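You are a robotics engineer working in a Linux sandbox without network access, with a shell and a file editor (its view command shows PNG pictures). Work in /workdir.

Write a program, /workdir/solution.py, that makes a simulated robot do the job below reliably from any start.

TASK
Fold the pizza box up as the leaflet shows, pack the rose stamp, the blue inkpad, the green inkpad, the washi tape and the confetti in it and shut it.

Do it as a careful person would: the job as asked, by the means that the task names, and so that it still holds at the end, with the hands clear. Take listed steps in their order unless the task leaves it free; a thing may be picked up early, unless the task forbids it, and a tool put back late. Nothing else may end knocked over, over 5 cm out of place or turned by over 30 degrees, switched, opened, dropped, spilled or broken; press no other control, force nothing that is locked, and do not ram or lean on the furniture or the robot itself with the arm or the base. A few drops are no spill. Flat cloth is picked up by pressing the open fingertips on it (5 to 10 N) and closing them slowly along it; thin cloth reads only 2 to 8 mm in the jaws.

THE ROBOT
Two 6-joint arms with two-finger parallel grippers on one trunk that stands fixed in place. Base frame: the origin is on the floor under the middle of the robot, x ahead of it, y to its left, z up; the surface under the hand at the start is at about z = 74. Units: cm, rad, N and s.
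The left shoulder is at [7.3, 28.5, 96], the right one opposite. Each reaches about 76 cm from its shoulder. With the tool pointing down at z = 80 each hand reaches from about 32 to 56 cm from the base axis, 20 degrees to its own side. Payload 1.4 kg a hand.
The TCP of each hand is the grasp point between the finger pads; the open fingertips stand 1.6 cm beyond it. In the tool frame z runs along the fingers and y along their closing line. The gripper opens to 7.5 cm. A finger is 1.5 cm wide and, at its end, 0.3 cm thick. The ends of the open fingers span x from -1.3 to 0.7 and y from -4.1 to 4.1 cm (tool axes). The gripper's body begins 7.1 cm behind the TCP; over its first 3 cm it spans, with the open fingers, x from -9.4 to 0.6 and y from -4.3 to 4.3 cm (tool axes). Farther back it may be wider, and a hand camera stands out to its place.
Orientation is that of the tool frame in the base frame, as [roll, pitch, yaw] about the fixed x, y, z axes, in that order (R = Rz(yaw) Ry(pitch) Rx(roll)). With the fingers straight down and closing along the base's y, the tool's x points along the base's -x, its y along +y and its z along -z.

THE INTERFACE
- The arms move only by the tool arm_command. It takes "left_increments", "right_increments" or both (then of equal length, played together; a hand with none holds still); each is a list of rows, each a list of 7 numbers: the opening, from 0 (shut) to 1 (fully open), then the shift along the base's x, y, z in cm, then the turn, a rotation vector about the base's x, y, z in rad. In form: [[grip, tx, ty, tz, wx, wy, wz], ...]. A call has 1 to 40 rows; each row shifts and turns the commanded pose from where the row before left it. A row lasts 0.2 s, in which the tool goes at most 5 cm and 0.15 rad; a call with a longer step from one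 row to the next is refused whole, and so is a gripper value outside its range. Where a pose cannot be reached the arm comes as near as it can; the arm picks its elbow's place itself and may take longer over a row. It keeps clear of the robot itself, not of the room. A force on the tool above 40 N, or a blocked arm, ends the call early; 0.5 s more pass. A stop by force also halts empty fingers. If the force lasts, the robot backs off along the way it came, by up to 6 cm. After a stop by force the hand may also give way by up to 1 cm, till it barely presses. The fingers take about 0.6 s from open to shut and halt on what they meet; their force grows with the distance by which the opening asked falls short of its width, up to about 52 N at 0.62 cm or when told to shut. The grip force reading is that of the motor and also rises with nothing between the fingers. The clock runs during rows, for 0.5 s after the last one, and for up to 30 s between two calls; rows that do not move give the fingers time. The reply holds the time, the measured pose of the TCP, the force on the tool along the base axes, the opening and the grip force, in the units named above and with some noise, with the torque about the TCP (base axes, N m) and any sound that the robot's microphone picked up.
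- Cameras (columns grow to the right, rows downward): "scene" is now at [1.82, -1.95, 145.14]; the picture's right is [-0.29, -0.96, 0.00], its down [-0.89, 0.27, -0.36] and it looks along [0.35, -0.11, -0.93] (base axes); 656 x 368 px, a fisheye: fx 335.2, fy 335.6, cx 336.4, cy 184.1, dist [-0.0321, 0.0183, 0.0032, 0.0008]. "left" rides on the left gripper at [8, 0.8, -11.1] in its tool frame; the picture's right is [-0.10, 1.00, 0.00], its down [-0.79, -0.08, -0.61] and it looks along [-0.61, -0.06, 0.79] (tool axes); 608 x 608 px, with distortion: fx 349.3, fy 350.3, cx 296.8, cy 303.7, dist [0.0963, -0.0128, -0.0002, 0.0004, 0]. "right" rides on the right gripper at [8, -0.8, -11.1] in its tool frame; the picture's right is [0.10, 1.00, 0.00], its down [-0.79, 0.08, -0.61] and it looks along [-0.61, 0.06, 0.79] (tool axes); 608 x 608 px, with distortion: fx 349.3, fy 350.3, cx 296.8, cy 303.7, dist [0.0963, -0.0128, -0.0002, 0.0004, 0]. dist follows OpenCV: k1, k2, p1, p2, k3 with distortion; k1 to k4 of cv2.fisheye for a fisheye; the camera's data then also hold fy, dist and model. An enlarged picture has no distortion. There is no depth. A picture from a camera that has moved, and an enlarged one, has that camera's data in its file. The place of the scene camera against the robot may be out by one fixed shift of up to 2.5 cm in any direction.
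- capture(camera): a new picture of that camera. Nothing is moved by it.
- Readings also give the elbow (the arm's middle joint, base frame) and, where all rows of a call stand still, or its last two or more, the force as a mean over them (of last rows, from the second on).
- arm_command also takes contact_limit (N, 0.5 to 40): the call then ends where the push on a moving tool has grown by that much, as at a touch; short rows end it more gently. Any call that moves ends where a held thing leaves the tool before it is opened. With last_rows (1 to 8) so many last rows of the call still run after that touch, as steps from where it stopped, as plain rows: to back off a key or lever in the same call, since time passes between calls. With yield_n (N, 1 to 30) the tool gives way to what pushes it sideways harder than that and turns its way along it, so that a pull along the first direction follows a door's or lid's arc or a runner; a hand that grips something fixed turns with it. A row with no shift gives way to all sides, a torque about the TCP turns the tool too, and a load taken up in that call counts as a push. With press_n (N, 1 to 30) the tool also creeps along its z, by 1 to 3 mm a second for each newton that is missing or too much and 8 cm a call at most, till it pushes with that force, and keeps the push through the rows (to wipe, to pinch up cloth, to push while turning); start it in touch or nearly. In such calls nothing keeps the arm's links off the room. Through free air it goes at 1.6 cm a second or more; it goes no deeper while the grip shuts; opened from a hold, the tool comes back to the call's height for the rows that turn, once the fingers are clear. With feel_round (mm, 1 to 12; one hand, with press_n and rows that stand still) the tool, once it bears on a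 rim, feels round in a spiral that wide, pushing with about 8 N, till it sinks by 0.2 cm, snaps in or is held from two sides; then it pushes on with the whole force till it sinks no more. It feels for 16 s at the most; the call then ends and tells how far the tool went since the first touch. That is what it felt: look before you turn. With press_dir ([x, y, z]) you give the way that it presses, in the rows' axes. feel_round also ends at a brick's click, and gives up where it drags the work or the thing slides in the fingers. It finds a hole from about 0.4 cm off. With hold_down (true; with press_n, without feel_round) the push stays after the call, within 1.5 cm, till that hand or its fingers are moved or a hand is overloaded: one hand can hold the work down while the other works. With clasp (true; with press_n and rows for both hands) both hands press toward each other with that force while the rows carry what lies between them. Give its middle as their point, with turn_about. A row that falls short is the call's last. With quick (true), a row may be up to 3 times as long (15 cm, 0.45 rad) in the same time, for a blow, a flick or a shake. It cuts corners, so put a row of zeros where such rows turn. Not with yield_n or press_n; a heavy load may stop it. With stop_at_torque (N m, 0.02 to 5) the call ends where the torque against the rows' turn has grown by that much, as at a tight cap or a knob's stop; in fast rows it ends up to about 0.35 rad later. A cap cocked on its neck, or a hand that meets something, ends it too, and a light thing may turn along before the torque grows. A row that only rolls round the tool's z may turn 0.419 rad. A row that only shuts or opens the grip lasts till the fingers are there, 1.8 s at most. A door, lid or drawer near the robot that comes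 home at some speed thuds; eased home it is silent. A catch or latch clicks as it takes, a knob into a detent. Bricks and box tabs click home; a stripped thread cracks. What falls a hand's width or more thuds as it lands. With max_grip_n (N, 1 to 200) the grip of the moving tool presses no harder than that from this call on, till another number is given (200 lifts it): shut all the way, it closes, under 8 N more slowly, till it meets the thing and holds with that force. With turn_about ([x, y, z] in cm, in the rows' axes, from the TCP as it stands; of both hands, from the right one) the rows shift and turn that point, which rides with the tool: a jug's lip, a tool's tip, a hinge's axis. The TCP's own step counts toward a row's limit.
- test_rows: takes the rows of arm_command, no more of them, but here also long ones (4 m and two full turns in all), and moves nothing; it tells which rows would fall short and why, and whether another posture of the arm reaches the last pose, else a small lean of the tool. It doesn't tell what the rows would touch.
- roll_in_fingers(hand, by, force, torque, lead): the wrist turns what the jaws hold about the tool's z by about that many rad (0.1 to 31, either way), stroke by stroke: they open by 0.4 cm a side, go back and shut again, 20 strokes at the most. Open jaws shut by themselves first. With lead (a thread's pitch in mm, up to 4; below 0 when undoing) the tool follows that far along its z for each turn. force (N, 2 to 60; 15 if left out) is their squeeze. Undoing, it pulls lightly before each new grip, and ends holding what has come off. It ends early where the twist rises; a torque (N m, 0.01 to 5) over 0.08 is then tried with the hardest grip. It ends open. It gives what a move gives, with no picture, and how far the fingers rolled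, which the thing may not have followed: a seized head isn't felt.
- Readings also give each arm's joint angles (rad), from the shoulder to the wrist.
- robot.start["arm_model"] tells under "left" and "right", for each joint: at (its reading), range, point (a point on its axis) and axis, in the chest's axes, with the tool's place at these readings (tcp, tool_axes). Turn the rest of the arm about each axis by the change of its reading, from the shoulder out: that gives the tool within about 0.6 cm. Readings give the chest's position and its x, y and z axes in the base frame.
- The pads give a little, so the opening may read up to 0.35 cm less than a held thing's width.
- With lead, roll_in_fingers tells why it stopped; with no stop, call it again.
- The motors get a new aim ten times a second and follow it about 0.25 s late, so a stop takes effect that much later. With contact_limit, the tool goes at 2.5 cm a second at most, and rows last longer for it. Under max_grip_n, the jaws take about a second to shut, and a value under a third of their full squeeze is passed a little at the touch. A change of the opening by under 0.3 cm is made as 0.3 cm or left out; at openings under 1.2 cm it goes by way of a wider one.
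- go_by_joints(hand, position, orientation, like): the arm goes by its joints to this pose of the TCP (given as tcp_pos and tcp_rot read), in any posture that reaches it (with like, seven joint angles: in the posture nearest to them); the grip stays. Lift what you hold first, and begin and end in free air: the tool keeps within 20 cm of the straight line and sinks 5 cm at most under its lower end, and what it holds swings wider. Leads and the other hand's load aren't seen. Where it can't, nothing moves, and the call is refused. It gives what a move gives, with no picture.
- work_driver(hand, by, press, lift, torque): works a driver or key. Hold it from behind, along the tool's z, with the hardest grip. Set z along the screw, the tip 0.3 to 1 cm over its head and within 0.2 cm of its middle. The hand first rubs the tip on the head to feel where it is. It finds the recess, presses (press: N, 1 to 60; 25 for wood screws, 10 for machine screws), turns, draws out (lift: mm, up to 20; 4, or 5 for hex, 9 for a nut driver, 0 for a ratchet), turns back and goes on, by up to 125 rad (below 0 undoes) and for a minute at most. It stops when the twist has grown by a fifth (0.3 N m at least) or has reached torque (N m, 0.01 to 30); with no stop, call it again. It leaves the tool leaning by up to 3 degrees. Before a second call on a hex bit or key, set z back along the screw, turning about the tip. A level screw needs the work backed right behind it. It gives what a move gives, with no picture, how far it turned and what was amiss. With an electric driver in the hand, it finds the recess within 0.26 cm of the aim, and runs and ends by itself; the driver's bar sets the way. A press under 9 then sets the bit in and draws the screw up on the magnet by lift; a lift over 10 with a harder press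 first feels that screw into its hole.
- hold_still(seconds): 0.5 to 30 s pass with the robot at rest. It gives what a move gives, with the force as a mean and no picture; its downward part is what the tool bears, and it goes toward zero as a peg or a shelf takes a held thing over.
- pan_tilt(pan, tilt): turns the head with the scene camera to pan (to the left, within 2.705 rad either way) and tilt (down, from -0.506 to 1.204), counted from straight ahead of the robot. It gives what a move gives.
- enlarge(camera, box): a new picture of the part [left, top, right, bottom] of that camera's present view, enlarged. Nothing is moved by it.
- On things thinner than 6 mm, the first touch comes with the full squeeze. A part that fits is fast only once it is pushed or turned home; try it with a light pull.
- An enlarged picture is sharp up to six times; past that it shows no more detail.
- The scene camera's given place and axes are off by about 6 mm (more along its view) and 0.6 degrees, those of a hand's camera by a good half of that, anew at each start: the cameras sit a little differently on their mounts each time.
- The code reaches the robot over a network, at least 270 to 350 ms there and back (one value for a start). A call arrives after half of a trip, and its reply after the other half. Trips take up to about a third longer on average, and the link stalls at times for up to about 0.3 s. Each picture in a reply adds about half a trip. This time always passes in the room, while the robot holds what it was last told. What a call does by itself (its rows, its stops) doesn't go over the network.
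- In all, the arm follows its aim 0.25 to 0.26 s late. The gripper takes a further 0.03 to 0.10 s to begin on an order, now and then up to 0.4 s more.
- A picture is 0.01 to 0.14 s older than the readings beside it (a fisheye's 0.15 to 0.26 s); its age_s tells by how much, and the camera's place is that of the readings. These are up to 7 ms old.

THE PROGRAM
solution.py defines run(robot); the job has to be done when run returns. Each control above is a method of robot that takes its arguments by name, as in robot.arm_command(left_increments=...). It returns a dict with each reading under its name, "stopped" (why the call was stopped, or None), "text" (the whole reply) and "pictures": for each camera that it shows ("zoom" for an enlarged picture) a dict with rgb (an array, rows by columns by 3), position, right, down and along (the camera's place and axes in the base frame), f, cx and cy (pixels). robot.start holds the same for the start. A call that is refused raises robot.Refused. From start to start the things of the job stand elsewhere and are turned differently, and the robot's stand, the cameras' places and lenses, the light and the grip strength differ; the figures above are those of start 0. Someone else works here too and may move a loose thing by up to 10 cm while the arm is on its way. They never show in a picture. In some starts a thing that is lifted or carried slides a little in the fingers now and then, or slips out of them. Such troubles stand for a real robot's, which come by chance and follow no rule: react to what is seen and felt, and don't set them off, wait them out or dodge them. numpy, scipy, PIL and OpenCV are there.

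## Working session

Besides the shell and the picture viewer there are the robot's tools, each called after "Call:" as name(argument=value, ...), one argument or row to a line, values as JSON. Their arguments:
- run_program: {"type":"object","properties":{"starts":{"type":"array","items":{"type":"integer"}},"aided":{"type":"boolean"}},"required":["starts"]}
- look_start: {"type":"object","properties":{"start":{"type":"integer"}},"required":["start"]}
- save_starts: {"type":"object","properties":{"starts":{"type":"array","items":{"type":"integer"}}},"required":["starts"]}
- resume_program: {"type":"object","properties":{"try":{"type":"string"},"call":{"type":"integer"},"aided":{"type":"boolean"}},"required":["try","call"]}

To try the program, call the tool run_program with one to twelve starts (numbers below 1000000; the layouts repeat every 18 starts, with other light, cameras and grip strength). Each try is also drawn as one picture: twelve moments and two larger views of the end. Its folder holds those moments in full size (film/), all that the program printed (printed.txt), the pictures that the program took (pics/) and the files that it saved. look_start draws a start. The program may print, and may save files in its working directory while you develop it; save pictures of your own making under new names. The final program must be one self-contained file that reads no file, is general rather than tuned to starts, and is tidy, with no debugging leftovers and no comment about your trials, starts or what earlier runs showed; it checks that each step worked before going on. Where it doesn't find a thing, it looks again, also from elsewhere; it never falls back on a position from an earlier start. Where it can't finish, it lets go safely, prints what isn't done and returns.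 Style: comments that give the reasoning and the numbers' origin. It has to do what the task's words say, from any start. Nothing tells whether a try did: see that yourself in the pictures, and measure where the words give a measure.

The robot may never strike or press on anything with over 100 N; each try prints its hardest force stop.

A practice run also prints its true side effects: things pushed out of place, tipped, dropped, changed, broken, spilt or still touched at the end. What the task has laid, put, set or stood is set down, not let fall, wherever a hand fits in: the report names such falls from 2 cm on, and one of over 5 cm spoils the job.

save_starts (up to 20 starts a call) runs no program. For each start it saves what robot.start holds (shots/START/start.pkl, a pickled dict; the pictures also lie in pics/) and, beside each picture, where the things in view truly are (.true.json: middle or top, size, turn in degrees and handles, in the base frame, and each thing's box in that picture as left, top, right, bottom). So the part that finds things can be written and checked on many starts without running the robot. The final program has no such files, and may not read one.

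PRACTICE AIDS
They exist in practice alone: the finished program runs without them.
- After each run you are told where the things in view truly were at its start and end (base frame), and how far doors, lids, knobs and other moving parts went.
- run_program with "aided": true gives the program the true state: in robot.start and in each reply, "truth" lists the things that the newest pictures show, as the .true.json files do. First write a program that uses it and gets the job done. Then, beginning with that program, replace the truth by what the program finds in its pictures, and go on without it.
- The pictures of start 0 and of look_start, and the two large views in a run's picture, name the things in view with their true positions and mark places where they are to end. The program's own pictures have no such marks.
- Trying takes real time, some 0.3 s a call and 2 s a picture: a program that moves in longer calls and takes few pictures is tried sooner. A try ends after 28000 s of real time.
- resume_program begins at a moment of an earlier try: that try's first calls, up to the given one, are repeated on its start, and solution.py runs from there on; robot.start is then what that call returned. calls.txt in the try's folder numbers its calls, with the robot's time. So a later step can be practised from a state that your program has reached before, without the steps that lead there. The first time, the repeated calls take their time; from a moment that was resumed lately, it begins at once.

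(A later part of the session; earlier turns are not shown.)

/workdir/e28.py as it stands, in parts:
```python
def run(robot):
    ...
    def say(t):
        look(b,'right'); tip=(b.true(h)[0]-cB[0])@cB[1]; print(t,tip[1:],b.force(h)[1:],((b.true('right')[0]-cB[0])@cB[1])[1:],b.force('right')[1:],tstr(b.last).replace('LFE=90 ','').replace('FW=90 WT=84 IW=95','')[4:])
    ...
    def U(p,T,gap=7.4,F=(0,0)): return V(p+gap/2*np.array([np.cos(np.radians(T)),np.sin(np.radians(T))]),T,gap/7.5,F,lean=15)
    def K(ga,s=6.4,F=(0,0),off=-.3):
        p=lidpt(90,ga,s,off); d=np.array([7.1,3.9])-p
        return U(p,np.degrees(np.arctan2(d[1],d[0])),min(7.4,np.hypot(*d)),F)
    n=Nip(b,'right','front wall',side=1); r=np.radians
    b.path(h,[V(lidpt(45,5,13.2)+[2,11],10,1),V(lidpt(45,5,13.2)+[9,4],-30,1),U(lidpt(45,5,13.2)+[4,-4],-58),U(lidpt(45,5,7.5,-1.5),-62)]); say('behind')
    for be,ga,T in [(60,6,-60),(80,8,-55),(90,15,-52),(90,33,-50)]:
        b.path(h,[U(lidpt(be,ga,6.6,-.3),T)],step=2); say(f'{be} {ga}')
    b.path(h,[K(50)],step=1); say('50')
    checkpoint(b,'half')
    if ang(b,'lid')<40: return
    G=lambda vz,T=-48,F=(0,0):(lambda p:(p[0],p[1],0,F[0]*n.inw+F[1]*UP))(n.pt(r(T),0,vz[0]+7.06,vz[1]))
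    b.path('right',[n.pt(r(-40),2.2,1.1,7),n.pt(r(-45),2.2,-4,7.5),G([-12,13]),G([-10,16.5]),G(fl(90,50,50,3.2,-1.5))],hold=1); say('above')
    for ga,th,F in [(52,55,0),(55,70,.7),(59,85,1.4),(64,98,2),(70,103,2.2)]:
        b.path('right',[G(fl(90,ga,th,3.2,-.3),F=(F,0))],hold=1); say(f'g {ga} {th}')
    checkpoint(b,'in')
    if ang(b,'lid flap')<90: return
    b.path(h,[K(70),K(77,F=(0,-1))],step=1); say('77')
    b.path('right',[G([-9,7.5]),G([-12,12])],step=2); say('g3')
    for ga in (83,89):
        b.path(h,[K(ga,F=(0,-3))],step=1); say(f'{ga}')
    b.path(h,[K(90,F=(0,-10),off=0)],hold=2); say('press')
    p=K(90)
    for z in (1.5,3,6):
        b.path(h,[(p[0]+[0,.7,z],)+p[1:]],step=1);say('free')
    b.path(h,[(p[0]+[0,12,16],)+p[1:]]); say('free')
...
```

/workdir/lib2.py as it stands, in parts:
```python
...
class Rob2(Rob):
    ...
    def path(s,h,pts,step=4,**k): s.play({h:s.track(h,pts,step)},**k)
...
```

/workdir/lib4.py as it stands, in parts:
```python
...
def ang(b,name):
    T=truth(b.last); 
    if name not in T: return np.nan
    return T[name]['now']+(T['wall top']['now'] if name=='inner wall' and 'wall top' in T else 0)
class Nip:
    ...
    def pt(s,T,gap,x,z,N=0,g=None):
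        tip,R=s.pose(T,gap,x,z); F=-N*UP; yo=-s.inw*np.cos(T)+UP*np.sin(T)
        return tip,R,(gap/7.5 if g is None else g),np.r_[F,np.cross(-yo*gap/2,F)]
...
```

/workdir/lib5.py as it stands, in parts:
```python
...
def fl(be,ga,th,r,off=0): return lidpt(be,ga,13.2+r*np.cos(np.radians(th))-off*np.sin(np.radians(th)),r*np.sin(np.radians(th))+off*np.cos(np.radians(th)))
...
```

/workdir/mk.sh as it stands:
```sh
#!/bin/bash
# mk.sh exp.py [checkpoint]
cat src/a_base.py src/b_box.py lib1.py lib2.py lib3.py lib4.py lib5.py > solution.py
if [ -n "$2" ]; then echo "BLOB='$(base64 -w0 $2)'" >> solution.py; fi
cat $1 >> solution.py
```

View /workdir/runs/049_start16/film.png

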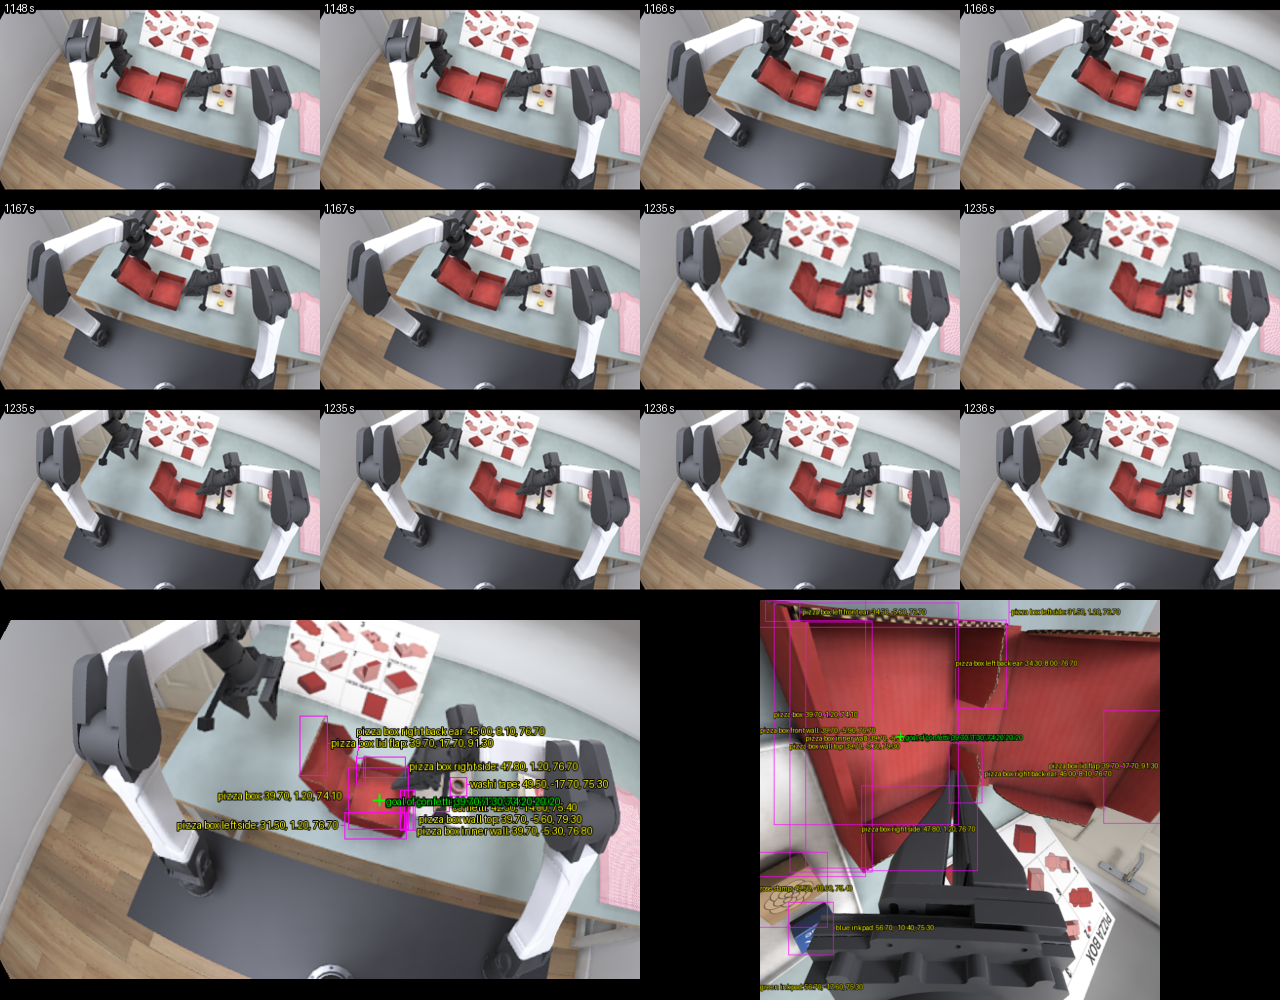

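```bash
cd /workdir; cat runs/049_start16/printed.txt | cut -c1-220; cat lib4.py lib5.py; tail -50 runs/049_start16/calls.txt | cut -c1-200
```

```text
resync left t 1167.1 p [39.71 27.7  96.98] err [ 0.    0.03 -0.18] rerr [0.04 0.23 0.11] F [-1.5  0.3 -1.8] gap 4.5
front wall [(np.float64(75.23902367405273), 1)]
behind [18.46  5.07] [ 6.1 -2.3] [-7.48  4.45] [0.4 4.2] [40.2, 13.1, 74.2] -1.0 t0 LS=89 FW=90 WT=84 IW=96 BW=42 LID=1 FL=48 LW=84 RW=93
60 6 [14.57  7.11] [ 3.  -1.3] [-7.46  4.44] [0.3 5.6] [40.3, 13.1, 74.1] -1.0 t0 LBE=89 FW=90 WT=84 IW=96 BW=61 LID=2 FL=48 LW=84 RW=93
80 8 [10.76  8.47] [ 2.2 -0.5] [-7.46  4.44] [-1.5  5.2] [40.3, 13.1, 74.2] -1.0 t0 LBE=89 RBE=89  BW=80 LID=4 LW=84 RW=93
90 15 [8.17 8.65] [ 5.  -2.7] [-7.46  4.44] [-0.5  5.3] [40.3, 13.1, 74.2] -1.0 t0 LBE=90 RBE=90  BW=90 LID=9 LW=84 RW=93
90 33 [6.46 8.05] [3.4 0.3] [-7.47  4.43] [-1.4  6.1] [40.3, 13.1, 74.3] -1.0 t1 LS=89 LBE=90 RBE=90  BW=90 LID=26 LW=84 RW=93
50 [5.09 7.15] [1.5 2. ] [-7.48  4.43] [-0.6  6. ] [40.3, 13.1, 74.3] -1.0 t1 LBE=90 RBE=90  BW=90 LID=40 FL=48 LW=84 RW=93
CHECKPOINT half 1181.0
above [5.06 7.16] [1.3 1.5] [-7.84 12.19] [-0.8  0.2] [39.7, 4.5, 74.1] -1.0 t0 LBE=89 RBE=88  BW=57 LID=20 FL=48 LW=84 RW=93
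g 52 55 [5.05 7.15] [0.8 0.9] [-7.84 10.3 ] [0.5 1. ] [39.7, 4.4, 74.1] -1.0 t0 LS=89 LBE=89  BW=57 LID=20 FL=48 LW=84 RW=93
g 55 70 [5.04 7.14] [0.4 1.3] [-7.59  9.02] [-0.8 -0.4] [39.7, 4.3, 74.1] -1.0 t0 LS=89 LBE=89  BW=57 LID=20 FL=48 LW=84 RW=93
g 59 85 [5.03 7.13] [0.9 1.5] [-7.09  7.63] [-0.2  0.5] [39.7, 4.3, 74.1] -1.0 t0 LS=89 RS=90 LBE=89  BW=56 LID=20 LW=84 RW=93
g 64 98 [4.97 7.14] [0.4 0.6] [-6.63  6.35] [1.1 0.4] [39.7, 4.1, 74.1] -1.0 t0 LS=89 RS=90 LBE=89 RBE=88  BW=56 LID=19 RW=93
g 70 103 [4.97 7.13] [0.7 1.4] [-6.57  4.89] [0.9 0.6] [39.7, 4.1, 74.1] -1.0 t0 LS=89 RS=90 LBE=89 RBE=88  BW=56 LID=19 RW=93
CHECKPOINT in 1193.7
77 [4.27 4.81] [ 1.1 -1.8] [-6.53  4.88] [-0.6  0.7] [39.8, 1.9, 74.1] 1.0 t0 LS=89 RS=90 LBE=89 RBE=88  BW=53 LID=19 RW=93
g3 [4.27 4.81] [-0.1 -0.7] [-13.13   9.21] [ 1.5 -2.6] [39.8, 1.8, 74.1] 1.0 t0 LS=89  BW=53 LID=19 LW=84 RW=93
83 [4.53 4.31] [2.4 2. ] [-13.12   9.16] [ 0.1 -0.9] [39.8, 1.4, 74.1] 0.0 t0 LS=89 LBE=89  BW=53 LID=19 LW=84
89 [4.47 4.08] [0.3 0.2] [-13.12   9.17] [ 0.2 -0.9] [39.7, 1.3, 74.1] -1.0 t0 LS=89 LBE=89  BW=55 LID=19 LW=84
press [5.4  2.25] [0.8 0.5] [-13.13   9.17] [ 1.4 -1.2] [39.7, 1.3, 74.1] -1.0 t0 LS=89 LBE=89  BW=53 LID=19 LW=84
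free [4.65 5.9 ] [ 0.6 -1.2] [-13.13   9.18] [0.2 0. ] [39.8, 1.3, 74.1] -1.0 t0 LS=89  BW=57 LID=19 LW=84 RW=93
free [4.6  7.34] [ 0.  -1.2] [-13.13   9.18] [ 0.1 -0.8] [39.8, 1.3, 74.1] -1.0 t0 LS=89  BW=58 LID=19 LW=84 RW=93
free [ 4.63 10.37] [ 0.7 -0.9] [-13.13   9.18] [ 0.1 -0.6] [39.7, 1.2, 74.1] 0.0 t0 LS=89  LID=20 FL=48 LW=84 RW=93
free [16.   20.34] [-0.3  0. ] [-13.14   9.19] [-0.4 -0.4] [39.7, 1.2, 74.1] 0.0 t0 LS=89 RS=90 LBE=89 RBE=88  FL=48
wait [16.01 20.37] [-0.6 -0.4] [-13.16   9.23] [0.8 0.7] [39.7, 1.2, 74.1] 0.0 t0 LS=89 RS=90 LBE=89 RBE=88  FL=48
CHECKPOINT shut 1234.5
HINGE={'left side':((-8.13,0),(-1,0),5.17),'right side':((8.13,0),(1,0),5.17),'left lid wing':((-7.66,20.4),(-1,0),4.49),'right lid wing':((7.66,20.4),(1,0),4.49),'lid flap':((0,25.4),(0,1),4.55),'inner wall':((0,-12.23),(0,-1),5.67)}
def ang(b,name):
    T=truth(b.last); 
    if name not in T: return np.nan
    return T[name]['now']+(T['wall top']['now'] if name=='inner wall' and 'wall top' in T else 0)
class Nip:
    """x inward from the crease, z up"""
    def __init__(s,b,h,name,side=None,Tmax=.5):
        s.b,s.h,s.name=b,h,name; s.update(); s.L=HINGE[name][2]
        best=[]
        for s.side in ([1,-1] if side is None else [side]):
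            w=0
            for T in (0,Tmax):
                tip,R=s.pose(T,7.4,1,0); ch=b.chain[h]; q,m=ch.inverse(tip-1.6*R[:,2],R,np.r_[b.q(h)[:3],1.2,1.5,0]*[1,1,1,1,1,1] if 0 else np.r_[b.q(h)[:5],0]); w+=m*10+abs(q[5])*.1
            best.append((w,s.side))
        s.side=min(best)[1]; print(name,best)
    def update(s):
        c,B=box(s.b); o,out,_=HINGE[s.name]; s.o=c+B@np.r_[o,0]; s.inw=-B@np.r_[out,0]; s.al=np.cross(UP,s.inw)
    def pose(s,T,gap,x,z):
        """pose of the middle of the tips, with the inner tip's pad edge at x,z"""
        R=frame(-UP*np.cos(T)-s.inw*np.sin(T),s.al*s.side); yo=-s.inw*np.cos(T)+UP*np.sin(T)
        return s.o+s.inw*x+UP*z+yo*gap/2+.3*R[:,0],R
    def pt(s,T,gap,x,z,N=0,g=None):
        tip,R=s.pose(T,gap,x,z); F=-N*UP; yo=-s.inw*np.cos(T)+UP*np.sin(T)
        return tip,R,(gap/7.5 if g is None else g),np.r_[F,np.cross(-yo*gap/2,F)]
    def state(s):
        t,R=s.b.true(s.h); gap=s.b.last[s.h+'_finger_gap']; T=np.arcsin(-R[:,2]@s.inw); yo=-s.inw*np.cos(T)+UP*np.sin(T); p=t-yo*gap/2-s.o
        return T,gap,p@s.inw,p[2]
    def say(s,tag):
        T,gap,x,z=s.state(); b=s.b
        print(f'  {tag}: T {np.degrees(T):.0f} gap {gap:.2f} x {x:.2f} z {z:.2f} Fz {b.force(s.h)[2]:.0f} G {b.last[s.h+"_finger_force"]:.0f}',tstr(b.last))
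    def grip(s,g,G=200,hold=3): s.b.play({s.h:([s.b.qcmd(s.h)],[g])},kw=dict(max_grip_n=G),hold=hold)
    def hover(s,x=1.3,T=0,z=7,look=True):
        s.b.path(s.h,[s.pt(T,7.4,x,z)],kw=dict(max_grip_n=200))
        if look: s.b.cap(s.h); s.update()
    def land(s,a,N=15,T=-.03,touch=False):
        b=s.b
        b.path(s.h,[s.pt(T,7.4,a,1.2)],step=2)
        if touch:
            b.path(s.h,[s.pt(T,7.4,a,.16,4)],hold=1); b.local[s.h][2]-=s.state()[3]-.16; print('  local',b.local[s.h])
        b.path(s.h,[s.pt(T,7.4,a,.16,N)],hold=1)
    def leave(s,T,gap,x,z=.16):
        b=s.b; b.path(s.h,[s.pt(T,gap,x,z+.5,0,b.grip[s.h])]); s.grip(1)
        b.path(s.h,[s.pt(T/2,7.4,x,7)])
    def lift(s,a=1.3,N=15,G=8,Tm=27,touch=False):
        b=s.b; s.hover(a); s.land(a,N,touch=touch); s.grip(0,G,5); s.say('shut'); T,gap,x,z=s.state()
        b.path(s.h,[s.pt(np.radians(t),gap,x,.16,N,0) for t in np.linspace(0,Tm,5)]); s.say('tilt')
        s.leave(np.radians(Tm),gap,x); s.say('free')
    def stand(s,th0,G=12,Tm=27,a=.5):
        b=s.b; s.hover(a); s.land(a,2); s.grip(0,G,5); s.say('shut'); T,gap,x,z=s.state()
        hh=s.L*np.sin(np.radians(th0))-.1
        def P(th,T=0):
            th=np.radians(th); r=s.L-hh/np.sin(th-T); g=hh/np.tan(th-T)+.1
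            return s.pt(T,max(g,0),-r*np.cos(th)+.1,r*np.sin(th)+.1,2,0)
        b.path(s.h,[P(t) for t in np.linspace(th0+3,45,6)],step=1); s.say('45')
        b.path(s.h,[P(t) for t in (52,60,70,80,89)],step=1); s.say('90')
        b.path(s.h,[P(89+t,np.radians(t)) for t in np.linspace(5,Tm,5)],step=1); s.say('over')
        b.path(s.h,[P(89+t,np.radians(t)) for t in np.linspace(Tm,-10,4)],step=2); s.grip(1); b.path(s.h,[s.pt(0,7.4,3,8)]); s.say('free')
    def nip(s,a,g1,Tm=27,N=12):
        b=s.b; T=np.radians(Tm); s.hover(a,0,8)
        b.path(s.h,[s.pt(0,7.4,a,1.2),s.pt(T,7.4,a,.8),s.pt(T,7.4,a,.3,N)],step=2,hold=1); s.say('land')
        gs=np.linspace(7.4,g1,12)[1:]
        b.path(s.h,[s.pt(T,g,a,.3,N) for g in gs],kw=dict(max_grip_n=20),hold=2); s.say('nip')
        b.path(s.h,[s.pt(T,g,a,.3,N) for g in np.linspace(g1,7.4,6)[1:]]+[s.pt(T,7.4,a,1),s.pt(0,7.4,a,2),s.pt(0,7.4,a,8)]); s.say('free')
    def out(s,T,gap,x,z,g=None,F=(0,0)):
        """row with the outer tip's pad edge at x,z; F=(inward, up) on that tip"""
        tip,R=s.pose(T,gap,x+gap*np.cos(T),z-gap*np.sin(T)); Fw=F[0]*s.inw+F[1]*UP; yo=-s.inw*np.cos(T)+UP*np.sin(T)
        return tip,R,(gap/7.5 if g is None else g),np.r_[Fw,np.cross(yo*gap/2,Fw)]
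    def fold(s,th0,top=165,T0=-20,Tm=45,move=None):
        b=s.b; r=np.radians; L=s.L
        hh=min(2.0,(L*np.sin(r(th0))-.2)/np.cos(r(T0)))
        def P(th,T,gap,back=0,g=None,F=(0,0)):
            th,T=r(th),r(T); x=-L*np.cos(th)-hh*np.sin(T)-back*np.cos(T); z=L*np.sin(th)+.08-hh*np.cos(T)+max(0,back*np.sin(T))
            return s.out(T,gap,x,z,g,F)
        p=P(th0,T0,6,1); b.path(s.h,[(p[0]+5*UP,)+p[1:]],kw=dict(max_grip_n=200)); b.cap(s.h); s.update()
        b.path(s.h,[P(th0,T0,6,1),P(th0,T0,hh/np.tan(r(th0-T0))+.8,.2)],step=1.5); s.say('astride')
        pts=[]
        for psi in np.linspace(th0-T0,62,4)[:4 if th0-T0<62 else 0]: pts.append(P(psi+T0,T0,hh/np.tan(r(psi))+.2))
        b.path(s.h,pts+[P(78+T0,T0,.5,g=0),P(90+T0,T0,.16,g=0)],step=1,hold=3); s.say('pinched')
        b.path(s.h,[P(90+T,T,.16,g=0) for T in np.linspace(T0,0,3)[1:]]); s.say('90')
        if move is not None:
            s.o=s.o+move; b.path(s.h,[P(90,0,.16,g=0)],step=1.5); s.say('moved')
        b.path(s.h,[P(90+T,T,.16,g=0,F=(0,-1)) for T in np.linspace(0,Tm,5)[1:]]); s.say('over')
        rad=L-hh
        def Q(th,T,gap,f=0): return s.out(r(T),gap,-rad*np.cos(r(th))-.1*np.sin(r(th)),.08+rad*np.sin(r(th))-.1*np.cos(r(th)),F=(0,-f))
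        b.path(s.h,[Q(92+Tm,Tm,1.3,5),Q(150,25,2.2,6)]); s.say('press1')
        b.path(s.h,[Q(top,5,3,7)],hold=2); s.say('press2'); b.cap(s.h)
        b.path(s.h,[Q(150,3,3.5,3),Q(130,0,4),Q(110,0,4),Q(90,0,4),Q(65,0,4)],step=1.5); s.say('back')
        p=Q(65,0,4); b.path(s.h,[(p[0]+5*UP,)+p[1:]]); s.say('free')

    def P(s,th,T,gap,hh,back=0,g=None,F=(0,0),up=0):
        th,T=np.radians(th),np.radians(T); L=s.L
        x=-L*np.cos(th)-(hh-up)*np.sin(T)-back*np.cos(T); z=L*np.sin(th)+.08-(hh-up)*np.cos(T)+back*np.sin(T)
        return s.out(T,gap,x,max(z,.25),g,F)
    def pinch(s,th0,T0,G=40):
        b=s.b; r=np.radians
        hh=s.hh=min(2.0,(s.L*np.sin(r(th0))-.3)/np.cos(r(T0)))
        b.path(s.h,[s.P(th0,T0,6,hh,1,up=hh+2.5)],kw=dict(max_grip_n=G)); b.cap(s.h); s.update()
        b.path(s.h,[s.P(th0,T0,6,hh,1,up=hh+.5),s.P(th0,T0,6,hh,1),s.P(th0,T0,hh/np.tan(r(th0-T0))+1.2,hh,.4)],step=1.5); s.say('astride')
        pts=[s.P(psi+T0,T0,hh/np.tan(r(psi))+.2,hh) for psi in np.linspace(th0-T0,62,4)[:4 if th0-T0<62 else 0]]
        b.path(s.h,pts+[s.P(78+T0,T0,.5,hh,g=0),s.P(90+T0,T0,.16,hh,g=0)],step=1,hold=3); s.say('pinched'); s.T=T0
    def tilt(s,T,hold=0):
        n=int(abs(T-s.T)//10+1); s.b.path(s.h,[s.P(90+t,t,.16,s.hh,g=0) for t in np.linspace(s.T,T,n+1)[1:]],hold=hold); s.T=T; s.say('tilt')
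    def release(s,away=True):
        s.b.path(s.h,[s.P(90+s.T,s.T,4,s.hh,2)],hold=2); s.say('open')
        if away: s.b.path(s.h,[s.P(90+s.T,s.T,4,s.hh,2,up=5)]); s.say('away')
def resync(b,h):
    p,R=b.meas(h); b.last=b.r.go_by_joints(hand=h,position=[float(x) for x in p+UP*.5],orientation=[float(x) for x in b.last[h+'_tcp_rot']]); b.cmd[h]=(p+UP*.5,R); b.rep(h,'resync')
def best_pose(b,h,tip,cands):
    ch=b.chain[h]
    for R in cands:
        q,m=ch.inverse(tip-1.6*R[:,2],R,np.array([0,.7,1.2,.8,1.57,0]))
        if m<.05 and (q>ch.low+[.1,.1,.35,.15,.1,.1]).all() and (q<ch.high-.12).all(): return R
    print('no pose',h,tip); return cands[-1]
def hold(b,h,u,v,top,x,N=10,leans=(20,25,30,35,40,45),g=0):
    c,B=box(b); tip=c+B@[u,v,.16]; d=unit(B@np.r_[top,0])
    R=best_pose(b,h,tip,[frame(-UP*np.cos(t)-d*np.sin(t),B@np.r_[x,0]) for t in np.radians(leans)])
    b.path(h,[(tip+UP*9,R,g,(0,0,0)),(tip+UP*1,R,g,(0,0,0))]); b.path(h,[(tip,R,g,(0,0,-3))],step=.4,hold=1)
    b.local[h][2]-=np.clip(b.true(h)[0][2]-74.2,-1,1); b.path(h,[(tip,R,g,(0,0,-N))],hold=1); b.rep(h,'hold'); return tip,R
def unhold(b,h,tip,R): b.path(h,[(tip,R,b.grip[h],(0,0,0)),(tip+UP*9,R,b.grip[h],(0,0,0))])
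def support(R,n,depth):
    pts=np.array([(x,y,0) for x in (-1.3-.7*depth,.7) for y in (-.3-.25*depth,.3+.25*depth)])
    return (pts@R.T@n).max()
def ear(b,su,sv,top,xdir,h='left',rad=4.2,depth=2):
    nm=('left ' if su<0 else 'right '); side=ang(b,nm+'side'); name=nm+('front' if sv<0 else 'back')+' ear'
    c,B=box(b); R=frame(-UP,B@np.r_[xdir,0]); key='ear'+('F' if sv<0 else 'B')+('L' if su<0 else 'R')
    def P(e,back=0,F=0):
        Rr,t=panel_frames({key:e,'side'+key[-1]:side+(90-side)*min(1,max(0,e)/30)})[key]
        p=c+B@(Rr@[su*13.1,sv*(6.78+rad),.08]+t); n=B@Rr[:,2]; n[2]=0; n=unit(n)
        p=p-n*(support(R,n,depth)+.08+back); p[2]=74+5.1-depth
        return p,R,0,n*F
    e0=ang(b,name); e0=0 if np.isnan(e0) else e0
    p=P(e0,1); b.path(h,[(p[0]+UP*5,)+p[1:],p]); 
    b.path(h,[P(e,0,.5+e/100) for e in np.linspace(e0+10,top,9)],step=1.5,hold=1); print(' ear',tstr(b.last))
    b.path(h,[P(e) for e in np.linspace(top-20,top*.6-20,4)],step=2); p=P(top*.6-20); b.path(h,[(p[0]+UP*5,)+p[1:]]); print(' free',tstr(b.last))
def feasible(b,h,poses):
    ch=b.chain[h]; q=np.array([0,.7,1.2,.8,1.57,0]); worst=9
    for p in poses:
        q,m=ch.inverse(p[0]-1.6*p[1][:,2],p[1],q); worst=min(worst,-m if m>.05 else min((q-ch.low-[0,0,.25,0,0,0]).min(),(ch.high-q).min()))
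    return worst
def ear(b,su,sv,top,h='left',depth=2):
    name=('left ' if su<0 else 'right ')+('front' if sv<0 else 'back')+' ear'
    def P(e,sx,gap=0,up=0,M=0):
        t=np.radians(e); d=B@[-su*np.sin(t),sv*np.cos(t),0]; rad=4.6 if sx>0 else 4.0
        return c+B@[su*8.13,sv*6.78,5.1-depth+up]+d*rad,frame(-UP,d*sx),gap/7.5,np.r_[0,0,0,0,0,su*sv*M]
    c,B=box(b)
    opts=[(feasible(b,h,[P(e,sx) for e in np.linspace(e0,top,6)]),e0,sx) for e0 in (0,12,24) for sx in (-1,1)]
    _,e0,sx=next((o for o in opts if o[0]>.12),max(opts)); print(name,np.round(opts,2).tolist(),e0,sx)
    def A(gap,up): p=P(0,sx,gap,up); return (p[0],P(e0,sx)[1],p[2],p[3])
    b.path(h,[A(6,6)],kw=dict(max_grip_n=200)); b.cap(h); c,B=box(b)
    b.path(h,[A(6,3),A(6,0)],step=2); b.path(h,[P(e0,sx,0)],hold=4); print(' pinch',b.last[h+'_finger_gap'],tstr(b.last))
    b.path(h,[P(e,sx,M=10+e/8) for e in np.linspace(e0+10,top,9)],hold=1); print(' rolled',b.last[h+'_finger_gap'],tstr(b.last))
    e=min(top*.6-8,90); b.path(h,[P(x,sx) for x in np.linspace(top-10,e,4)]); b.path(h,[P(e,sx,3.5)],hold=2); b.path(h,[P(e,sx,3.5,7)]); print(' free',tstr(b.last))
def look(b,cam='scene'):
    r=b.r.capture(camera=cam); b.last=b.last|{'truth':r['truth']}; b.log.append(dict(cmd=dict(b.cmd),rep={k:v for k,v in b.last.items() if k!='pictures'},cam=cam,pic=r['pictures'][cam]))
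HINGE['front wall']=((0,-7.06),(0,-1),5.17)
def dvec(phi): phi=np.radians(phi); return np.array([-np.cos(phi),np.sin(phi)])
def nvec(phi): phi=np.radians(phi); return np.array([np.sin(phi),np.cos(phi)])
def flap_pt(f,a,r): return np.array([0,.08])+5.17*dvec(f)+.58*dvec(f+a/2)+r*dvec(f+a)-.08*nvec(f+a)
def two(n,inner,outer,Fi=(0,0),Fo=(0,0),g=None):
    d=np.array(inner)-outer; gap=np.hypot(*d); T=-np.arctan2(d[1],d[0]); tip,R=n.pose(T,gap,*inner)
    W=lambda f:f[0]*n.inw+f[1]*UP
    return tip,R,(gap/7.5 if g is None else g),np.r_[W(Fi)+W(Fo),np.cross(W(d/2),W(Fi)-W(Fo))]
def flatten(n,a=5.2,N=14,rr=3.2,top=150,forces=(3,6,10),G=40):
    b=n.b; h=n.h; r=np.radians
    def Q(th,rr,N,F=0):
        o=rr*dvec(th)-.08*nvec(th)+[0,.08]; f=F*nvec(th)
        return two(n,np.array([a,.3]),o,(-f[0],-N),f)
    T0=r(8)
    b.path(h,[n.pt(T0,7.4,a,7)],kw=dict(max_grip_n=G)); b.cap(h); n.update()
    b.path(h,[n.pt(T0,7.4,a,1.5)],step=2); b.path(h,[n.pt(T0,7.4,a,.2,4)],step=.4,hold=1); b.local[h][2]-=n.state()[3]-.2
    b.path(h,[n.pt(T0,7.4,a,.2,N)],hold=1); n.say('land')
    b.path(h,[n.pt(r(t),g,a,.25,N) for t,g in ((14,6.9),(22,6.4),(29,5.8))]+[Q(120,rr,N),Q(138,rr,N,1)],hold=1); n.say('up')
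    for F in forces:
        b.path(h,[Q(top,rr,N-4,F)],hold=2); n.say(str(F))
    b.path(h,[Q(th,rr,N) for th in (140,120)]+[n.pt(r(t),g,a,.25,N) for t,g in ((25,5.6),(15,6.8),(8,7.4))]); n.say('back')
    b.path(h,[n.pt(T0,7.4,a,1),n.pt(T0,7.4,a,7)]); n.say('free')

def front_lift(b):
    n=Nip(b,'right','front wall',side=1); r=np.radians
    def Pd(f,a,s,T,F=(0,0)):
        beta=90+T; E=flap_pt(f,a,5.09)
        p=E-s*dvec(beta) if f+a<beta else flap_pt(f,a,5.09-s)
        return n.out(r(T),3,p[0],max(p[1],.05),None,F)
    T=r(-8); gap=3; F=4; b.local['right']=np.r_[-.7*n.inw[:2],0]
    b.path('right',[n.out(T,gap,-12.5,4)]); b.cap('right'); n.update()
    b.path('right',[n.out(T,gap,-12.5,1.2)],step=2); b.path('right',[n.out(T,gap,-12.5,.1,F=(0,-4))],step=.4,hold=1)
    b.local['right'][2]-=n.state()[3]-.47
    def engage(): b.path('right',[n.out(T,gap,-12,.05,F=(0,-3)),n.out(T,gap,-10.84,.05,F=(7,-3))],step=.7,hold=1)
    def back(): b.path('right',[n.out(T,gap,-12.5,.5)],step=1.5); fsay(n,'back')
    engage(); b.path('right',[Pd(1,2,0,-8,(F,0)),Pd(5,8,0,-6,(F,0)),Pd(1,2,0,-8,(F-1,0))],step=.6); back()
    engage(); b.path('right',[Pd(1,4,0,-8,(F,0)),Pd(8,18,.2,-4,(F,0)),Pd(20,26,.2,0,(F-1,0)),Pd(40,28,.3,0,(1.5,0)),Pd(60,28,.4,0,(1.5,0))],step=1); fsay(n,'top')
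    b.path('right',[Pd(40,28,.5,-10),Pd(20,15,.5,-25),n.out(r(-45),3,-14,3),n.out(r(-55),0,-12.5,2.5)]); fsay(n,'off'); b.cap('right')
def fsay(n,tag):
    b=n.b; T,gap,x,z=n.state(); F=b.force(n.h)
    print(f'{tag}: T {np.degrees(T):.0f} gap {gap:.2f} in {x:.2f} {z:.2f} out {x-gap*np.cos(T):.2f} {z+gap*np.sin(T):.2f} F {F@n.inw:.0f} {F[2]:.0f} G {b.last[n.h+"_finger_force"]:.0f}',tstr(b.last)[4:])
def flat(n,a=5.0,N=14,rr=2.8,top=172,forces=((155,3),(172,5))):
    r=np.radians; h=n.h; b=n.b
    def Q(th,rr,N,F=0):
        o=rr*dvec(th)-.08*nvec(th)+[0,.08]; f=F*nvec(th)
        return two(n,np.array([a,.3]),o,(-f[0],-N),f)
    T0=r(8)
    b.path(h,[n.pt(T0,7.4,a,7)],kw=dict(max_grip_n=40)); b.cap(h); n.update()
    b.path(h,[n.pt(T0,7.4,a,1.5)],step=2); b.path(h,[n.pt(T0,7.4,a,.2,4)],step=.4,hold=1); b.local[h][2]-=n.state()[3]-.2
    b.path(h,[n.pt(T0,7.4,a,.2,N)],hold=1); n.say('land')
    b.path(h,[n.pt(r(t),g,a,.25,N) for t,g in ((14,6.9),(21,6.2),(27,5.5))]+[Q(120,rr,N),Q(138,rr,N,1)],hold=1); n.say('up')
    for th,F in forces:
        b.path(h,[Q(th,rr,N-6,F)],hold=2); n.say(str(F))
    b.path(h,[Q(th,rr,N) for th in (150,140,120)]+[n.pt(r(t),g,a,.25,N) for t,g in ((25,5.6),(15,6.8),(8,7.4))]); n.say('back')
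    b.path(h,[n.pt(T0,7.4,a,1),n.pt(T0,7.4,a,7)]); n.say('free')
def lidpt(be,ga,s,off=0):
    """(v,z) of a point s along the lid, off on its inner side"""
    d=lambda a:np.array([np.cos(np.radians(a)),np.sin(np.radians(a))])
    return np.array([7.06,.08])+5.14*d(be)+s*d(be+ga)+off*d(be+ga+90)
def vpose(b,cB,u,vz,T,g,F=(0,0),sx=-1):
    c,B=cB; T=np.radians(T); R=frame(B@[0,np.sin(T),-np.cos(T)],B@[sx,0,0])
    return c+B@np.r_[u,vz],R,g,B@np.r_[0,F]
def vpose(b,cB,u,vz,T,g,F=(0,0),sx=-1,lean=0):
    c,B=cB; T=np.radians(T); R=frame(B@[np.tan(np.radians(lean)),np.sin(T),-np.cos(T)],B@[sx,0,0])
    return c+B@np.r_[u,vz],R,g,B@np.r_[0,F]
def fl(be,ga,th,r,off=0): return lidpt(be,ga,13.2+r*np.cos(np.radians(th))-off*np.sin(np.radians(th)),r*np.sin(np.radians(th))+off*np.cos(np.radians(th)))
def vpose(b,cB,u,vz,T,g,F=(0,0),sx=-1,lean=0):
    c,B=cB; T=np.radians(T); l=np.radians(lean); R=frame(B@[np.sin(l),np.cos(l)*np.sin(T),-np.cos(l)*np.cos(T)],B@[sx*np.cos(l),sx*-np.sin(l)*np.sin(T),sx*np.sin(l)*np.cos(T)])
    return c+B@np.r_[u,vz],R,g,B@np.r_[0,F]
505 1164.1 s arm_command
506 1165.4 s arm_command
507 1165.8 s capture
508 1167.1 s go_by_joints
509 1167.5 s capture
510 1171.6 s arm_command
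511 1171.9 s capture
512 1173.6 s arm_command
513 1174.0 s capture
514 1175.7 s arm_command
515 1176.0 s capture
516 1177.5 s arm_command
517 1177.9 s capture
518 1179.2 s arm_command
519 1179.5 s capture
520 1181.0 s arm_command
521 1181.5 s capture
522 1184.3 s arm_command
523 1184.7 s capture
524 1186.1 s arm_command
525 1186.7 s capture
526 1188.1 s arm_command
527 1188.5 s capture
528 1190.0 s arm_command
529 1190.4 s capture
530 1191.9 s arm_command
531 1192.2 s capture
532 1193.7 s arm_command
533 1194.0 s capture
534 1195.9 s arm_command
535 1196.4 s capture
536 1198.4 s arm_command
537 1198.9 s capture
538 1200.2 s arm_command
539 1200.5 s capture
540 1202.3 s arm_command
541 1202.7 s capture
542 1204.4 s arm_command
543 1204.7 s capture
544 1206.8 s arm_command
545 1207.1 s capture
546 1208.5 s arm_command
547 1208.9 s capture
548 1210.8 s arm_command
549 1211.2 s capture
550 1213.1 s arm_command
551 1213.4 s capture
552 1234.5 s hold_still
553 1234.9 s capture
554 1235.5 s capture
```

```bash
cd /workdir; python3 - <<'E'
s=open('e28.py').read()
s=s.replace("""    b.path(h,[K(50)],step=1); say('50')
""","""    b.path(h,[K(50)],step=1); say('50')
    b.path(h,[K(66)],step=1); say('66')
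""")
s=s.replace("if ang(b,'lid')<40: return","g0=ang(b,'lid')\n    if g0<52: return")
s=s.replace("""[n.pt(r(-40),2.2,1.1,7),n.pt(r(-45),2.2,-4,7.5),G([-12,13]),G([-10,16.5]),G(fl(90,50,50,3.2,-1.5))],hold=1); say('above')""",
"""[n.pt(r(-45),2.2,-1,6.3),n.pt(r(-45),2.2,-5,7)],hold=1); say('off')
    if ang(b,'lid')<50: return
    b.path('right',[G([-13,12]),G([-10,14.5]),G(fl(90,g0,50,3.2,-1.5))],hold=1); say('above')""")
s=s.replace("[(52,55,0),(55,70,.7),(59,85,1.4),(64,98,2),(70,103,2.2)]","[(g0,55,0),(g0+1,70,.7),(g0+3,85,1.4),(64,98,2),(70,103,2.2)]")
s=s.replace("[K(70),K(77,F=(0,-1))]","[K(75),K(84,F=(0,-1))]").replace("(83,89)","(87,90)")
open('e29.py','w').write(s)
E
./mk.sh e29.py runs/047_start16/pinched.ck; cat lib2.py | head -150
```

```text
from scipy.optimize import least_squares
from scipy.ndimage import map_coordinates
exec_an1=None
MASS=np.array([0.15,1.24,0.85,0.46,0.35,0.55])
KP=np.array([80,80,80,10,10,10.])
FLEX=np.radians([.03,.03,.03,.6,.6,.6])
def gravity(ch,q):
    p,R,pts,dirs=ch.forward(q)
    com=np.array([pts[0],(pts[1]+pts[2])/2,(pts[2]+pts[3])/2,(pts[3]+pts[4])/2,(pts[4]+pts[5])/2,pts[5]+3*R[:,2]])
    return np.array([np.cross(com[i:]-pts[i],-9.81*MASS[i:,None]*UP).sum(0)@dirs[i] for i in range(6)])/100
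class Rob2(Rob):
    def __init__(s,robot):
        super().__init__(robot)
        s.x={h:np.zeros(12) for h in HANDS}; s.obs={h:[] for h in HANDS}; s.local={h:np.zeros(3) for h in HANDS}
    def qm(s,h): return s.chain[h].inverse(*s.meas(h),s.q(h))[0]
    def true(s,h):
        q=s.qm(h); ch=s.chain[h]
        p,R,_,_=ch.forward(q+s.x[h][:6]+FLEX*gravity(ch,q)); return p+1.6*R[:,2]+s.local[h],R
    def observe(s,h,c,B,w=1):
        v=View(s.cap(h)); p,R=s.meas(h); q=s.qm(h); x=s.x[h]
        cp=R.T@(v.p-p); cR=R.T@v.R
        tip,Rt=s.true(h); v.p=tip-1.6*Rt[:,2]+Rt@(cp+x[6:9]); v.R=Rt@turn(x[9:12])@cR
        res=pnp(v,c,B,radii=(45,30,15,8,4,3) if len(s.obs[h])<4 else (20,10,5,3))
        if res is None or res[2].max()>.5: print('no pnp',res and res[:3]); return None
        s.obs[h].append((q,gravity(s.chain[h],q),cp,cR,v.p,v.R,w/(.15+res[2].max())))
        Rt2=v.R@(turn(x[9:12])@cR).T; tip2=v.p-Rt2@(cp+x[6:9])+1.6*Rt2[:,2]
        return tip2,Rt2,tip,Rt
    def fit(s,h):
        ch=s.chain[h]
        def res(x):
            r=[]
            for q,g,cp,cR,vp,vR,w in s.obs[h]:
                p,R,_,_=ch.forward(q+x[:6]+FLEX*g); Rc=R@turn(x[9:12])@cR; pc=p+R@(cp+x[6:9]); Dm=vR@Rc.T; tip=p+1.6*R[:,2]
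                r.append(w*np.r_[vp+Dm@(tip-pc)-tip,20*logr(Dm)])
            return np.r_[np.ravel(r),x[:6]/.04,x[6:9]/.3,x[9:12]/.006]
        s.x[h]=least_squares(res,s.x[h]).x
    def plan(s,h,tip,R,F=(0,0,0),q0=None):
        F=np.array(F,float); M=F[3:] if len(F)>3 else np.zeros(3); F=F[:3]
        ch=s.chain[h]; tip=np.array(tip,float)-s.local[h]
        q,m=ch.inverse(tip-1.6*R[:,2],R,s.q(h) if q0 is None else q0)
        if m>.3: print('unreachable',h,tip,round(m,2),q)
        _,_,pts,dirs=ch.forward(q); tau=(np.cross(dirs,tip-pts)@F+dirs@M)/100
        qc=q-s.x[h][:6]-FLEX*(gravity(ch,q)-tau)+tau/KP
        qq=np.clip(qc,ch.low+[.02,.02,.25,.02,.02,.02],ch.high-.02)
        if np.abs(qq-qc).max()>.005: print('clipped',h,qq-qc)
        return qq
    def mkrows(s,h,qs,gs):
        rows=[]; p0,R0=s.cmd[h]
        for q,g in zip(qs,gs):
            p,R,_,_=s.chain[h].forward(q); rows.append([float(x) for x in (g,*(p-p0),*logr(R@R0.T))]); p0,R0=p,R
        return rows,(p0,R0)
    def play(s,tracks,kw={},hold=0):
        rows={};end={}
        for h,(qs,gs) in tracks.items():
            rows[h],end[h]=s.mkrows(h,qs,gs); rows[h]+=[[float(gs[-1]),0,0,0,0,0,0]]*hold
        n=len(rows[h])
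        for i in range(0,n,40):
            s.last=s.r.arm_command(**{h+'_increments':v[i:i+40] for h,v in rows.items()},**kw)
            extra=[l for l in s.last['text'].split('\n') if not l.startswith(('time','left_','right_','chest','head','left joints','right joints','stops so'))]
            if extra: print('NOTE',extra)
            bad=s.last['stopped'] or 'out of reach' in s.last['text']
            if bad: break
        for h,(qs,gs) in tracks.items():
            s.cmd[h]=s.meas(h) if bad else end[h]; s.grip[h]=gs[-1]
        s.log.append(dict(cmd=dict(s.cmd),rep={k:v for k,v in s.last.items() if k!='pictures'}))
    def qcmd(s,h): return s.chain[h].inverse(*s.cmd[h],s.q(h))[0]
    def track(s,h,pts,step=4):
        q0=s.qcmd(h); g0=s.grip[h]; ch=s.chain[h]; qs=[];gs=[]
        for tip,R,g,F in pts:
            q=s.plan(h,tip,R,F,q0); n=1
            while True:
                P=[ch.forward(q0+(q-q0)*k/n)[:2] for k in range(n+1)]
                m=max(max(np.linalg.norm(a[0]-b[0])/step,np.linalg.norm(logr(a[1]@b[1].T))/.14) for a,b in zip(P,P[1:]))
                if m<=1: break
                n=max(n+1,int(n*m))
            qs+=[q0+(q-q0)*k/n for k in range(1,n+1)]; gs+=[g0+(g-g0)*k/n for k in range(1,n+1)]; q0=q; g0=g
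        return qs,gs
    def path(s,h,pts,step=4,**k): s.play({h:s.track(h,pts,step)},**k)
    def to(s,h,tip,R,g=None,F=(0,0,0),**k): s.path(h,[(tip,R,s.grip[h] if g is None else g,F)],**k)
    def park(s,h): s.to(h,[25,45 if h=='left' else -30,98],DOWN,0)
    def calibrate(s,h,c,B):
        W=lambda u,v,z: c+B@np.array([u,v,z]); sg=1 if h=='left' else -1
        base=np.array([6,30*sg,74]); out=unit(c-base); side=np.cross(UP,out)
        for (u,v,z,lean,roll) in [(0,0,12,.35,0),(4,-6,10,.6,1.2),(-4,-6,10,.5,-1.2),(-3,4,8,.8,0),(0,0,7,.3,1.5),(0,-3,7,.3,-1.5)]:
            while True:
                R=frame(out*np.sin(lean)-UP*np.cos(lean),-out*np.cos(roll)+side*np.sin(roll))
                if s.chain[h].inverse(W(u,v,z)-1.6*R[:,2],R,s.q(h))[1]<.1 or lean>1.2: break
                lean+=.1
            s.to(h,W(u,v,z),R,hold=2); o=s.observe(h,c,B); s.fit(h)
        print(h,'cal',np.degrees(s.x[h][:6]),s.x[h][6:9],len(s.obs[h]))
def box(b):
    return boxpose(truth(b.last))
def checkpoint(b,name):
    d=dict(b.__dict__); d['r']=None; d['log']=[]; d['chain']={h:dict(v.__dict__) for h,v in b.chain.items()}; d['last']={k:v for k,v in b.last.items() if k!='pictures'}
    print('CHECKPOINT',name,b.last['time']); pickle.dump(d,open(name+'.ck','wb'))
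def restore(robot,blob):
    import base64
    b=Rob2.__new__(Rob2); b.__dict__=pickle.loads(base64.b64decode(blob)); b.r=robot; b_time=b.last['time']
    for h in HANDS:
        c=Chain.__new__(Chain); c.__dict__=b.chain[h]; b.chain[h]=c
    b.last=robot.start
    if robot.start['time']>b_time+.5: b.cmd={h:b.meas(h) for h in HANDS}; b.grip={h:min(1,b.last[h+'_finger_gap']/7.5) for h in HANDS}
    return b
```

Call:
resume_program(
  try="048_start16",
  call=507,
  aided=true,
)

```text
start 16: the program ran to its end; ended at 1198 s after 30 calls; force stops 0; side effects: kit box roll is still touched; kit box lid is still touched; picture: runs/050_start16/film.png
truly, at the start (base frame, cm): pizza box middle [42.8, 14.5, 74.1], turned 0.0 degrees; rose stamp middle [49.5, -10.6, 75.4], turned -85.0 degrees; blue inkpad middle [56.7, -10.4, 75.3], turned -94.0 degrees; green inkpad middle [56.7, -17.6, 75.3], turned -86.0 degrees; washi tape middle [49.5, -17.7, 75.3], turned -90.0 degrees; confetti middle [42.3, -14.0, 75.4], turned -90.0 degrees; pizza box left front ear middle [32.2, 4.8, 74.1], turned to -0.0 degrees (shut 90.0, open 0.0); pizza box left side middle [32.1, 14.5, 74.1], turned to -0.0 degrees (shut 90.0, open 0.0); pizza box front wall middle [42.8, 4.8, 74.1], turned to -0.0 degrees (shut 90.0, open 0.0); pizza box wall top middle [42.8, 2.0, 74.1], turned to -0.0 degrees (shut 90.0, open 0.0); pizza box inner wall middle [42.8, -0.8, 74.1], turned to -0.0 degrees (shut 90.0, open 0.0); pizza box left back ear middle [32.2, 24.1, 74.1], turned to 0.0 degrees (shut 90.0, open 0.0); pizza box back wall middle [42.8, 24.1, 74.1], turned to -0.0 degrees (shut 90.0, open 0.0); pizza box right front ear middle [53.5, 4.8, 74.1], turned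 to -0.0 degrees (shut 90.0, open 0.0); pizza box right side middle [53.6, 14.5, 74.1], turned to -0.0 degrees (shut 90.0, open 0.0); pizza box left lid wing middle [33.2, 33.7, 74.1], turned to 0.0 degrees (shut 90.0, open 0.0)
truly, at the end (base frame, cm): pizza box middle [40.3, 13.0, 74.1], turned -1.0 degrees; rose stamp middle [49.5, -10.6, 75.4], turned -85.0 degrees; pizza box inside top [40.3, 13.2, 74.2], turned -1.0 degrees; blue inkpad middle [56.7, -10.4, 75.3], turned -94.0 degrees; washi tape middle [49.5, -17.7, 75.3], turned -90.0 degrees; confetti middle [42.3, -14.0, 75.4], turned -90.0 degrees; pizza box wall top middle [40.1, 6.3, 79.3], turned to 83.7 degrees (shut 90.0, open 0.0); pizza box front wall middle [40.1, 6.0, 76.7], turned to 90.5 degrees (shut 90.0, open 0.0); pizza box inner wall middle [40.1, 6.6, 76.8], turned to 95.4 degrees (shut 90.0, open 0.0); pizza box lid middle [40.3, 14.2, 82.5], turned to 60.8 degrees (shut 90.0, open 0.0); pizza box lid flap middle [40.1, 6.4, 84.9], turned to 47.7 degrees (shut 90.0, open 0.0); pizza box back wall middle [40.4, 20.1, 76.7], turned to 90.5 degrees (shut 90.0, open 0.0); pizza box left back ear middle [35.1, 19.9, 76.7], turned to 90.0 degrees (shut 90.0, open 0.0); pizza box right back ear middle [45.8, 19.7, 76.7], turned to 90.0 degrees (shut 90.0, open 0.0); pizza box left lid wing middle [32.5, 13.2, 80.9], turned to 87.1 degrees (shut 90.0, open 0.0); pizza box right lid wing middle [47.9, 12.8, 80.9], turned to 93.0 degrees (shut 90.0, open 0.0)
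truly, parts that move: pizza box left front ear turns from 90 (shut) to 0 (open) degrees: -0 at the start, -0 to 90.6 on the way, 90.6 at the end; pizza box left side turns from 90 (shut) to 0 (open) degrees: -0 at the start, -0 to 89 on the way, 89 at the end; pizza box front wall turns from 90 (shut) to 0 (open) degrees: -0 at the start, -0 to 90.5 on the way, 90.5 at the end; pizza box wall top turns from 90 (shut) to 0 (open) degrees: -0 at the start, -0 to 83.7 on the way, 83.7 at the end; pizza box inner wall turns from 90 (shut) to 0 (open) degrees: -0 at the start, -0 to 95.5 on the way, 95.4 at the end; pizza box left back ear turns from 90 (shut) to 0 (open) degrees: 0 at the start, 0 to 90.1 on the way, 90 at the end; pizza box back wall turns from 90 (shut) to 0 (open) degrees: -0 at the start, -0 to 90.5 on the way, 90.5 at the end; pizza box right front ear turns from 90 (shut) to 0 (open) degrees: -0 at the start, -0 to -0 on the way, -0 at the end
resync left t 1167.1 p [39.71 27.7  96.98] err [ 0.    0.03 -0.18] rerr [0.04 0.23 0.11] F [-1.6  0.4 -1.9] gap 4.5
front wall [(np.float64(75.23902367405273), 1)]
behind [18.41  5.02] [ 5.3 -2. ] [-7.46  4.44] [0.2 4.3] [40.3, 13.2, 74.2] -1.0 t1 LS=89 FW=90 WT=84 IW=96 BW=41 LID=1 FL=48 LW=84 RW=93
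60 6 [14.55  7.12] [ 2.6 -0.5] [-7.46  4.44] [-0.8  4.8] [40.3, 13.2, 74.2] -1.0 t0 LBE=89 FW=90 WT=84 IW=96 BW=60 LID=1 FL=48 LW=84 RW=93
80 8 [10.78  8.49] [ 3.4 -1.1] [-7.46  4.44] [-1.1  5.7] [40.3, 13.1, 74.2] -1.0 t1 LBE=89 RBE=89  BW=80 LID=4 LW=84 RW=93
90 15 [8.13 8.64] [ 3.9 -0.3] [-7.46  4.44] [-1.8  5.6] [40.3, 13.1, 74.2] -1.0 t1 LBE=90 RBE=90  BW=90 LID=9 LW=84 RW=93
90 33 [6.51 8.12] [ 3.4 -1. ] [-7.46  4.43] [-0.8  5.9] [40.3, 13.1, 74.3] -1.0 t1 LS=89 LBE=90 RBE=90  BW=90 LID=25 LW=84 RW=93
50 [5.09 7.16] [ 3.8 -0.2] [-7.47  4.43] [-2.   5.8] [40.3, 13.1, 74.3] -1.0 t1 LBE=90 RBE=90  BW=90 LID=41 FL=48 LW=84 RW=93
66 [4.44 5.97] [2. 1.] [-7.46  4.44] [-0.6  4.8] [40.3, 13.1, 74.1] -1.0 t0 LBE=90 RBE=90  BW=90 LID=61 FL=48 LW=87
CHECKPOINT half 1183.4
off [4.43 5.98] [0.5 0.6] [-13.96   3.44] [ 1.  -1.4] [40.3, 13.1, 74.1] -1.0 t0 LS=89 LBE=90 RBE=90  BW=90 LID=61 LW=87 RW=93
above [4.41 5.98] [ 0.3 -0.1] [-9.44  9.33] [-2.5  1.2] [40.3, 13.0, 74.1] -1.0 t0 LBE=90 RBE=90  BW=90 LID=61 FL=48 LW=87
g 60.9 55 [4.4  5.99] [1.5 0.1] [-8.8   8.08] [ 0.9 -1.4] [40.3, 13.0, 74.1] -1.0 t0 LBE=90 RBE=90  BW=90 LID=61 FL=48 LW=87
g 61.9 70 [4.39 5.99] [1.  0.4] [-8.3   7.28] [-2.2  0.8] [40.3, 13.0, 74.1] -1.0 t0 LBE=90 RBE=90  BW=90 LID=61 FL=48 LW=87
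g 63.9 85 [4.39 6.  ] [ 0.6 -0.7] [-7.55  6.3 ] [-2.4  1.9] [40.3, 13.0, 74.1] -1.0 t0 LBE=90 RBE=90  BW=90 LID=61 FL=48 LW=87
g 64 98 [4.36 6.  ] [ 1.4 -0.4] [-6.76  6.12] [-1.9  2.1] [40.3, 13.0, 74.1] -1.0 t0 LBE=90 RBE=90  BW=90 LID=61 FL=48 LW=87
g 70 103 [4.36 6.  ] [0.9 0.3] [-6.51  5.4 ] [-1.6  2.5] [40.3, 13.0, 74.1] -1.0 t0 LBE=90 RBE=90  BW=90 LID=61 FL=48 LW=87 RW=93
CHECKPOINT in 1197.4
```

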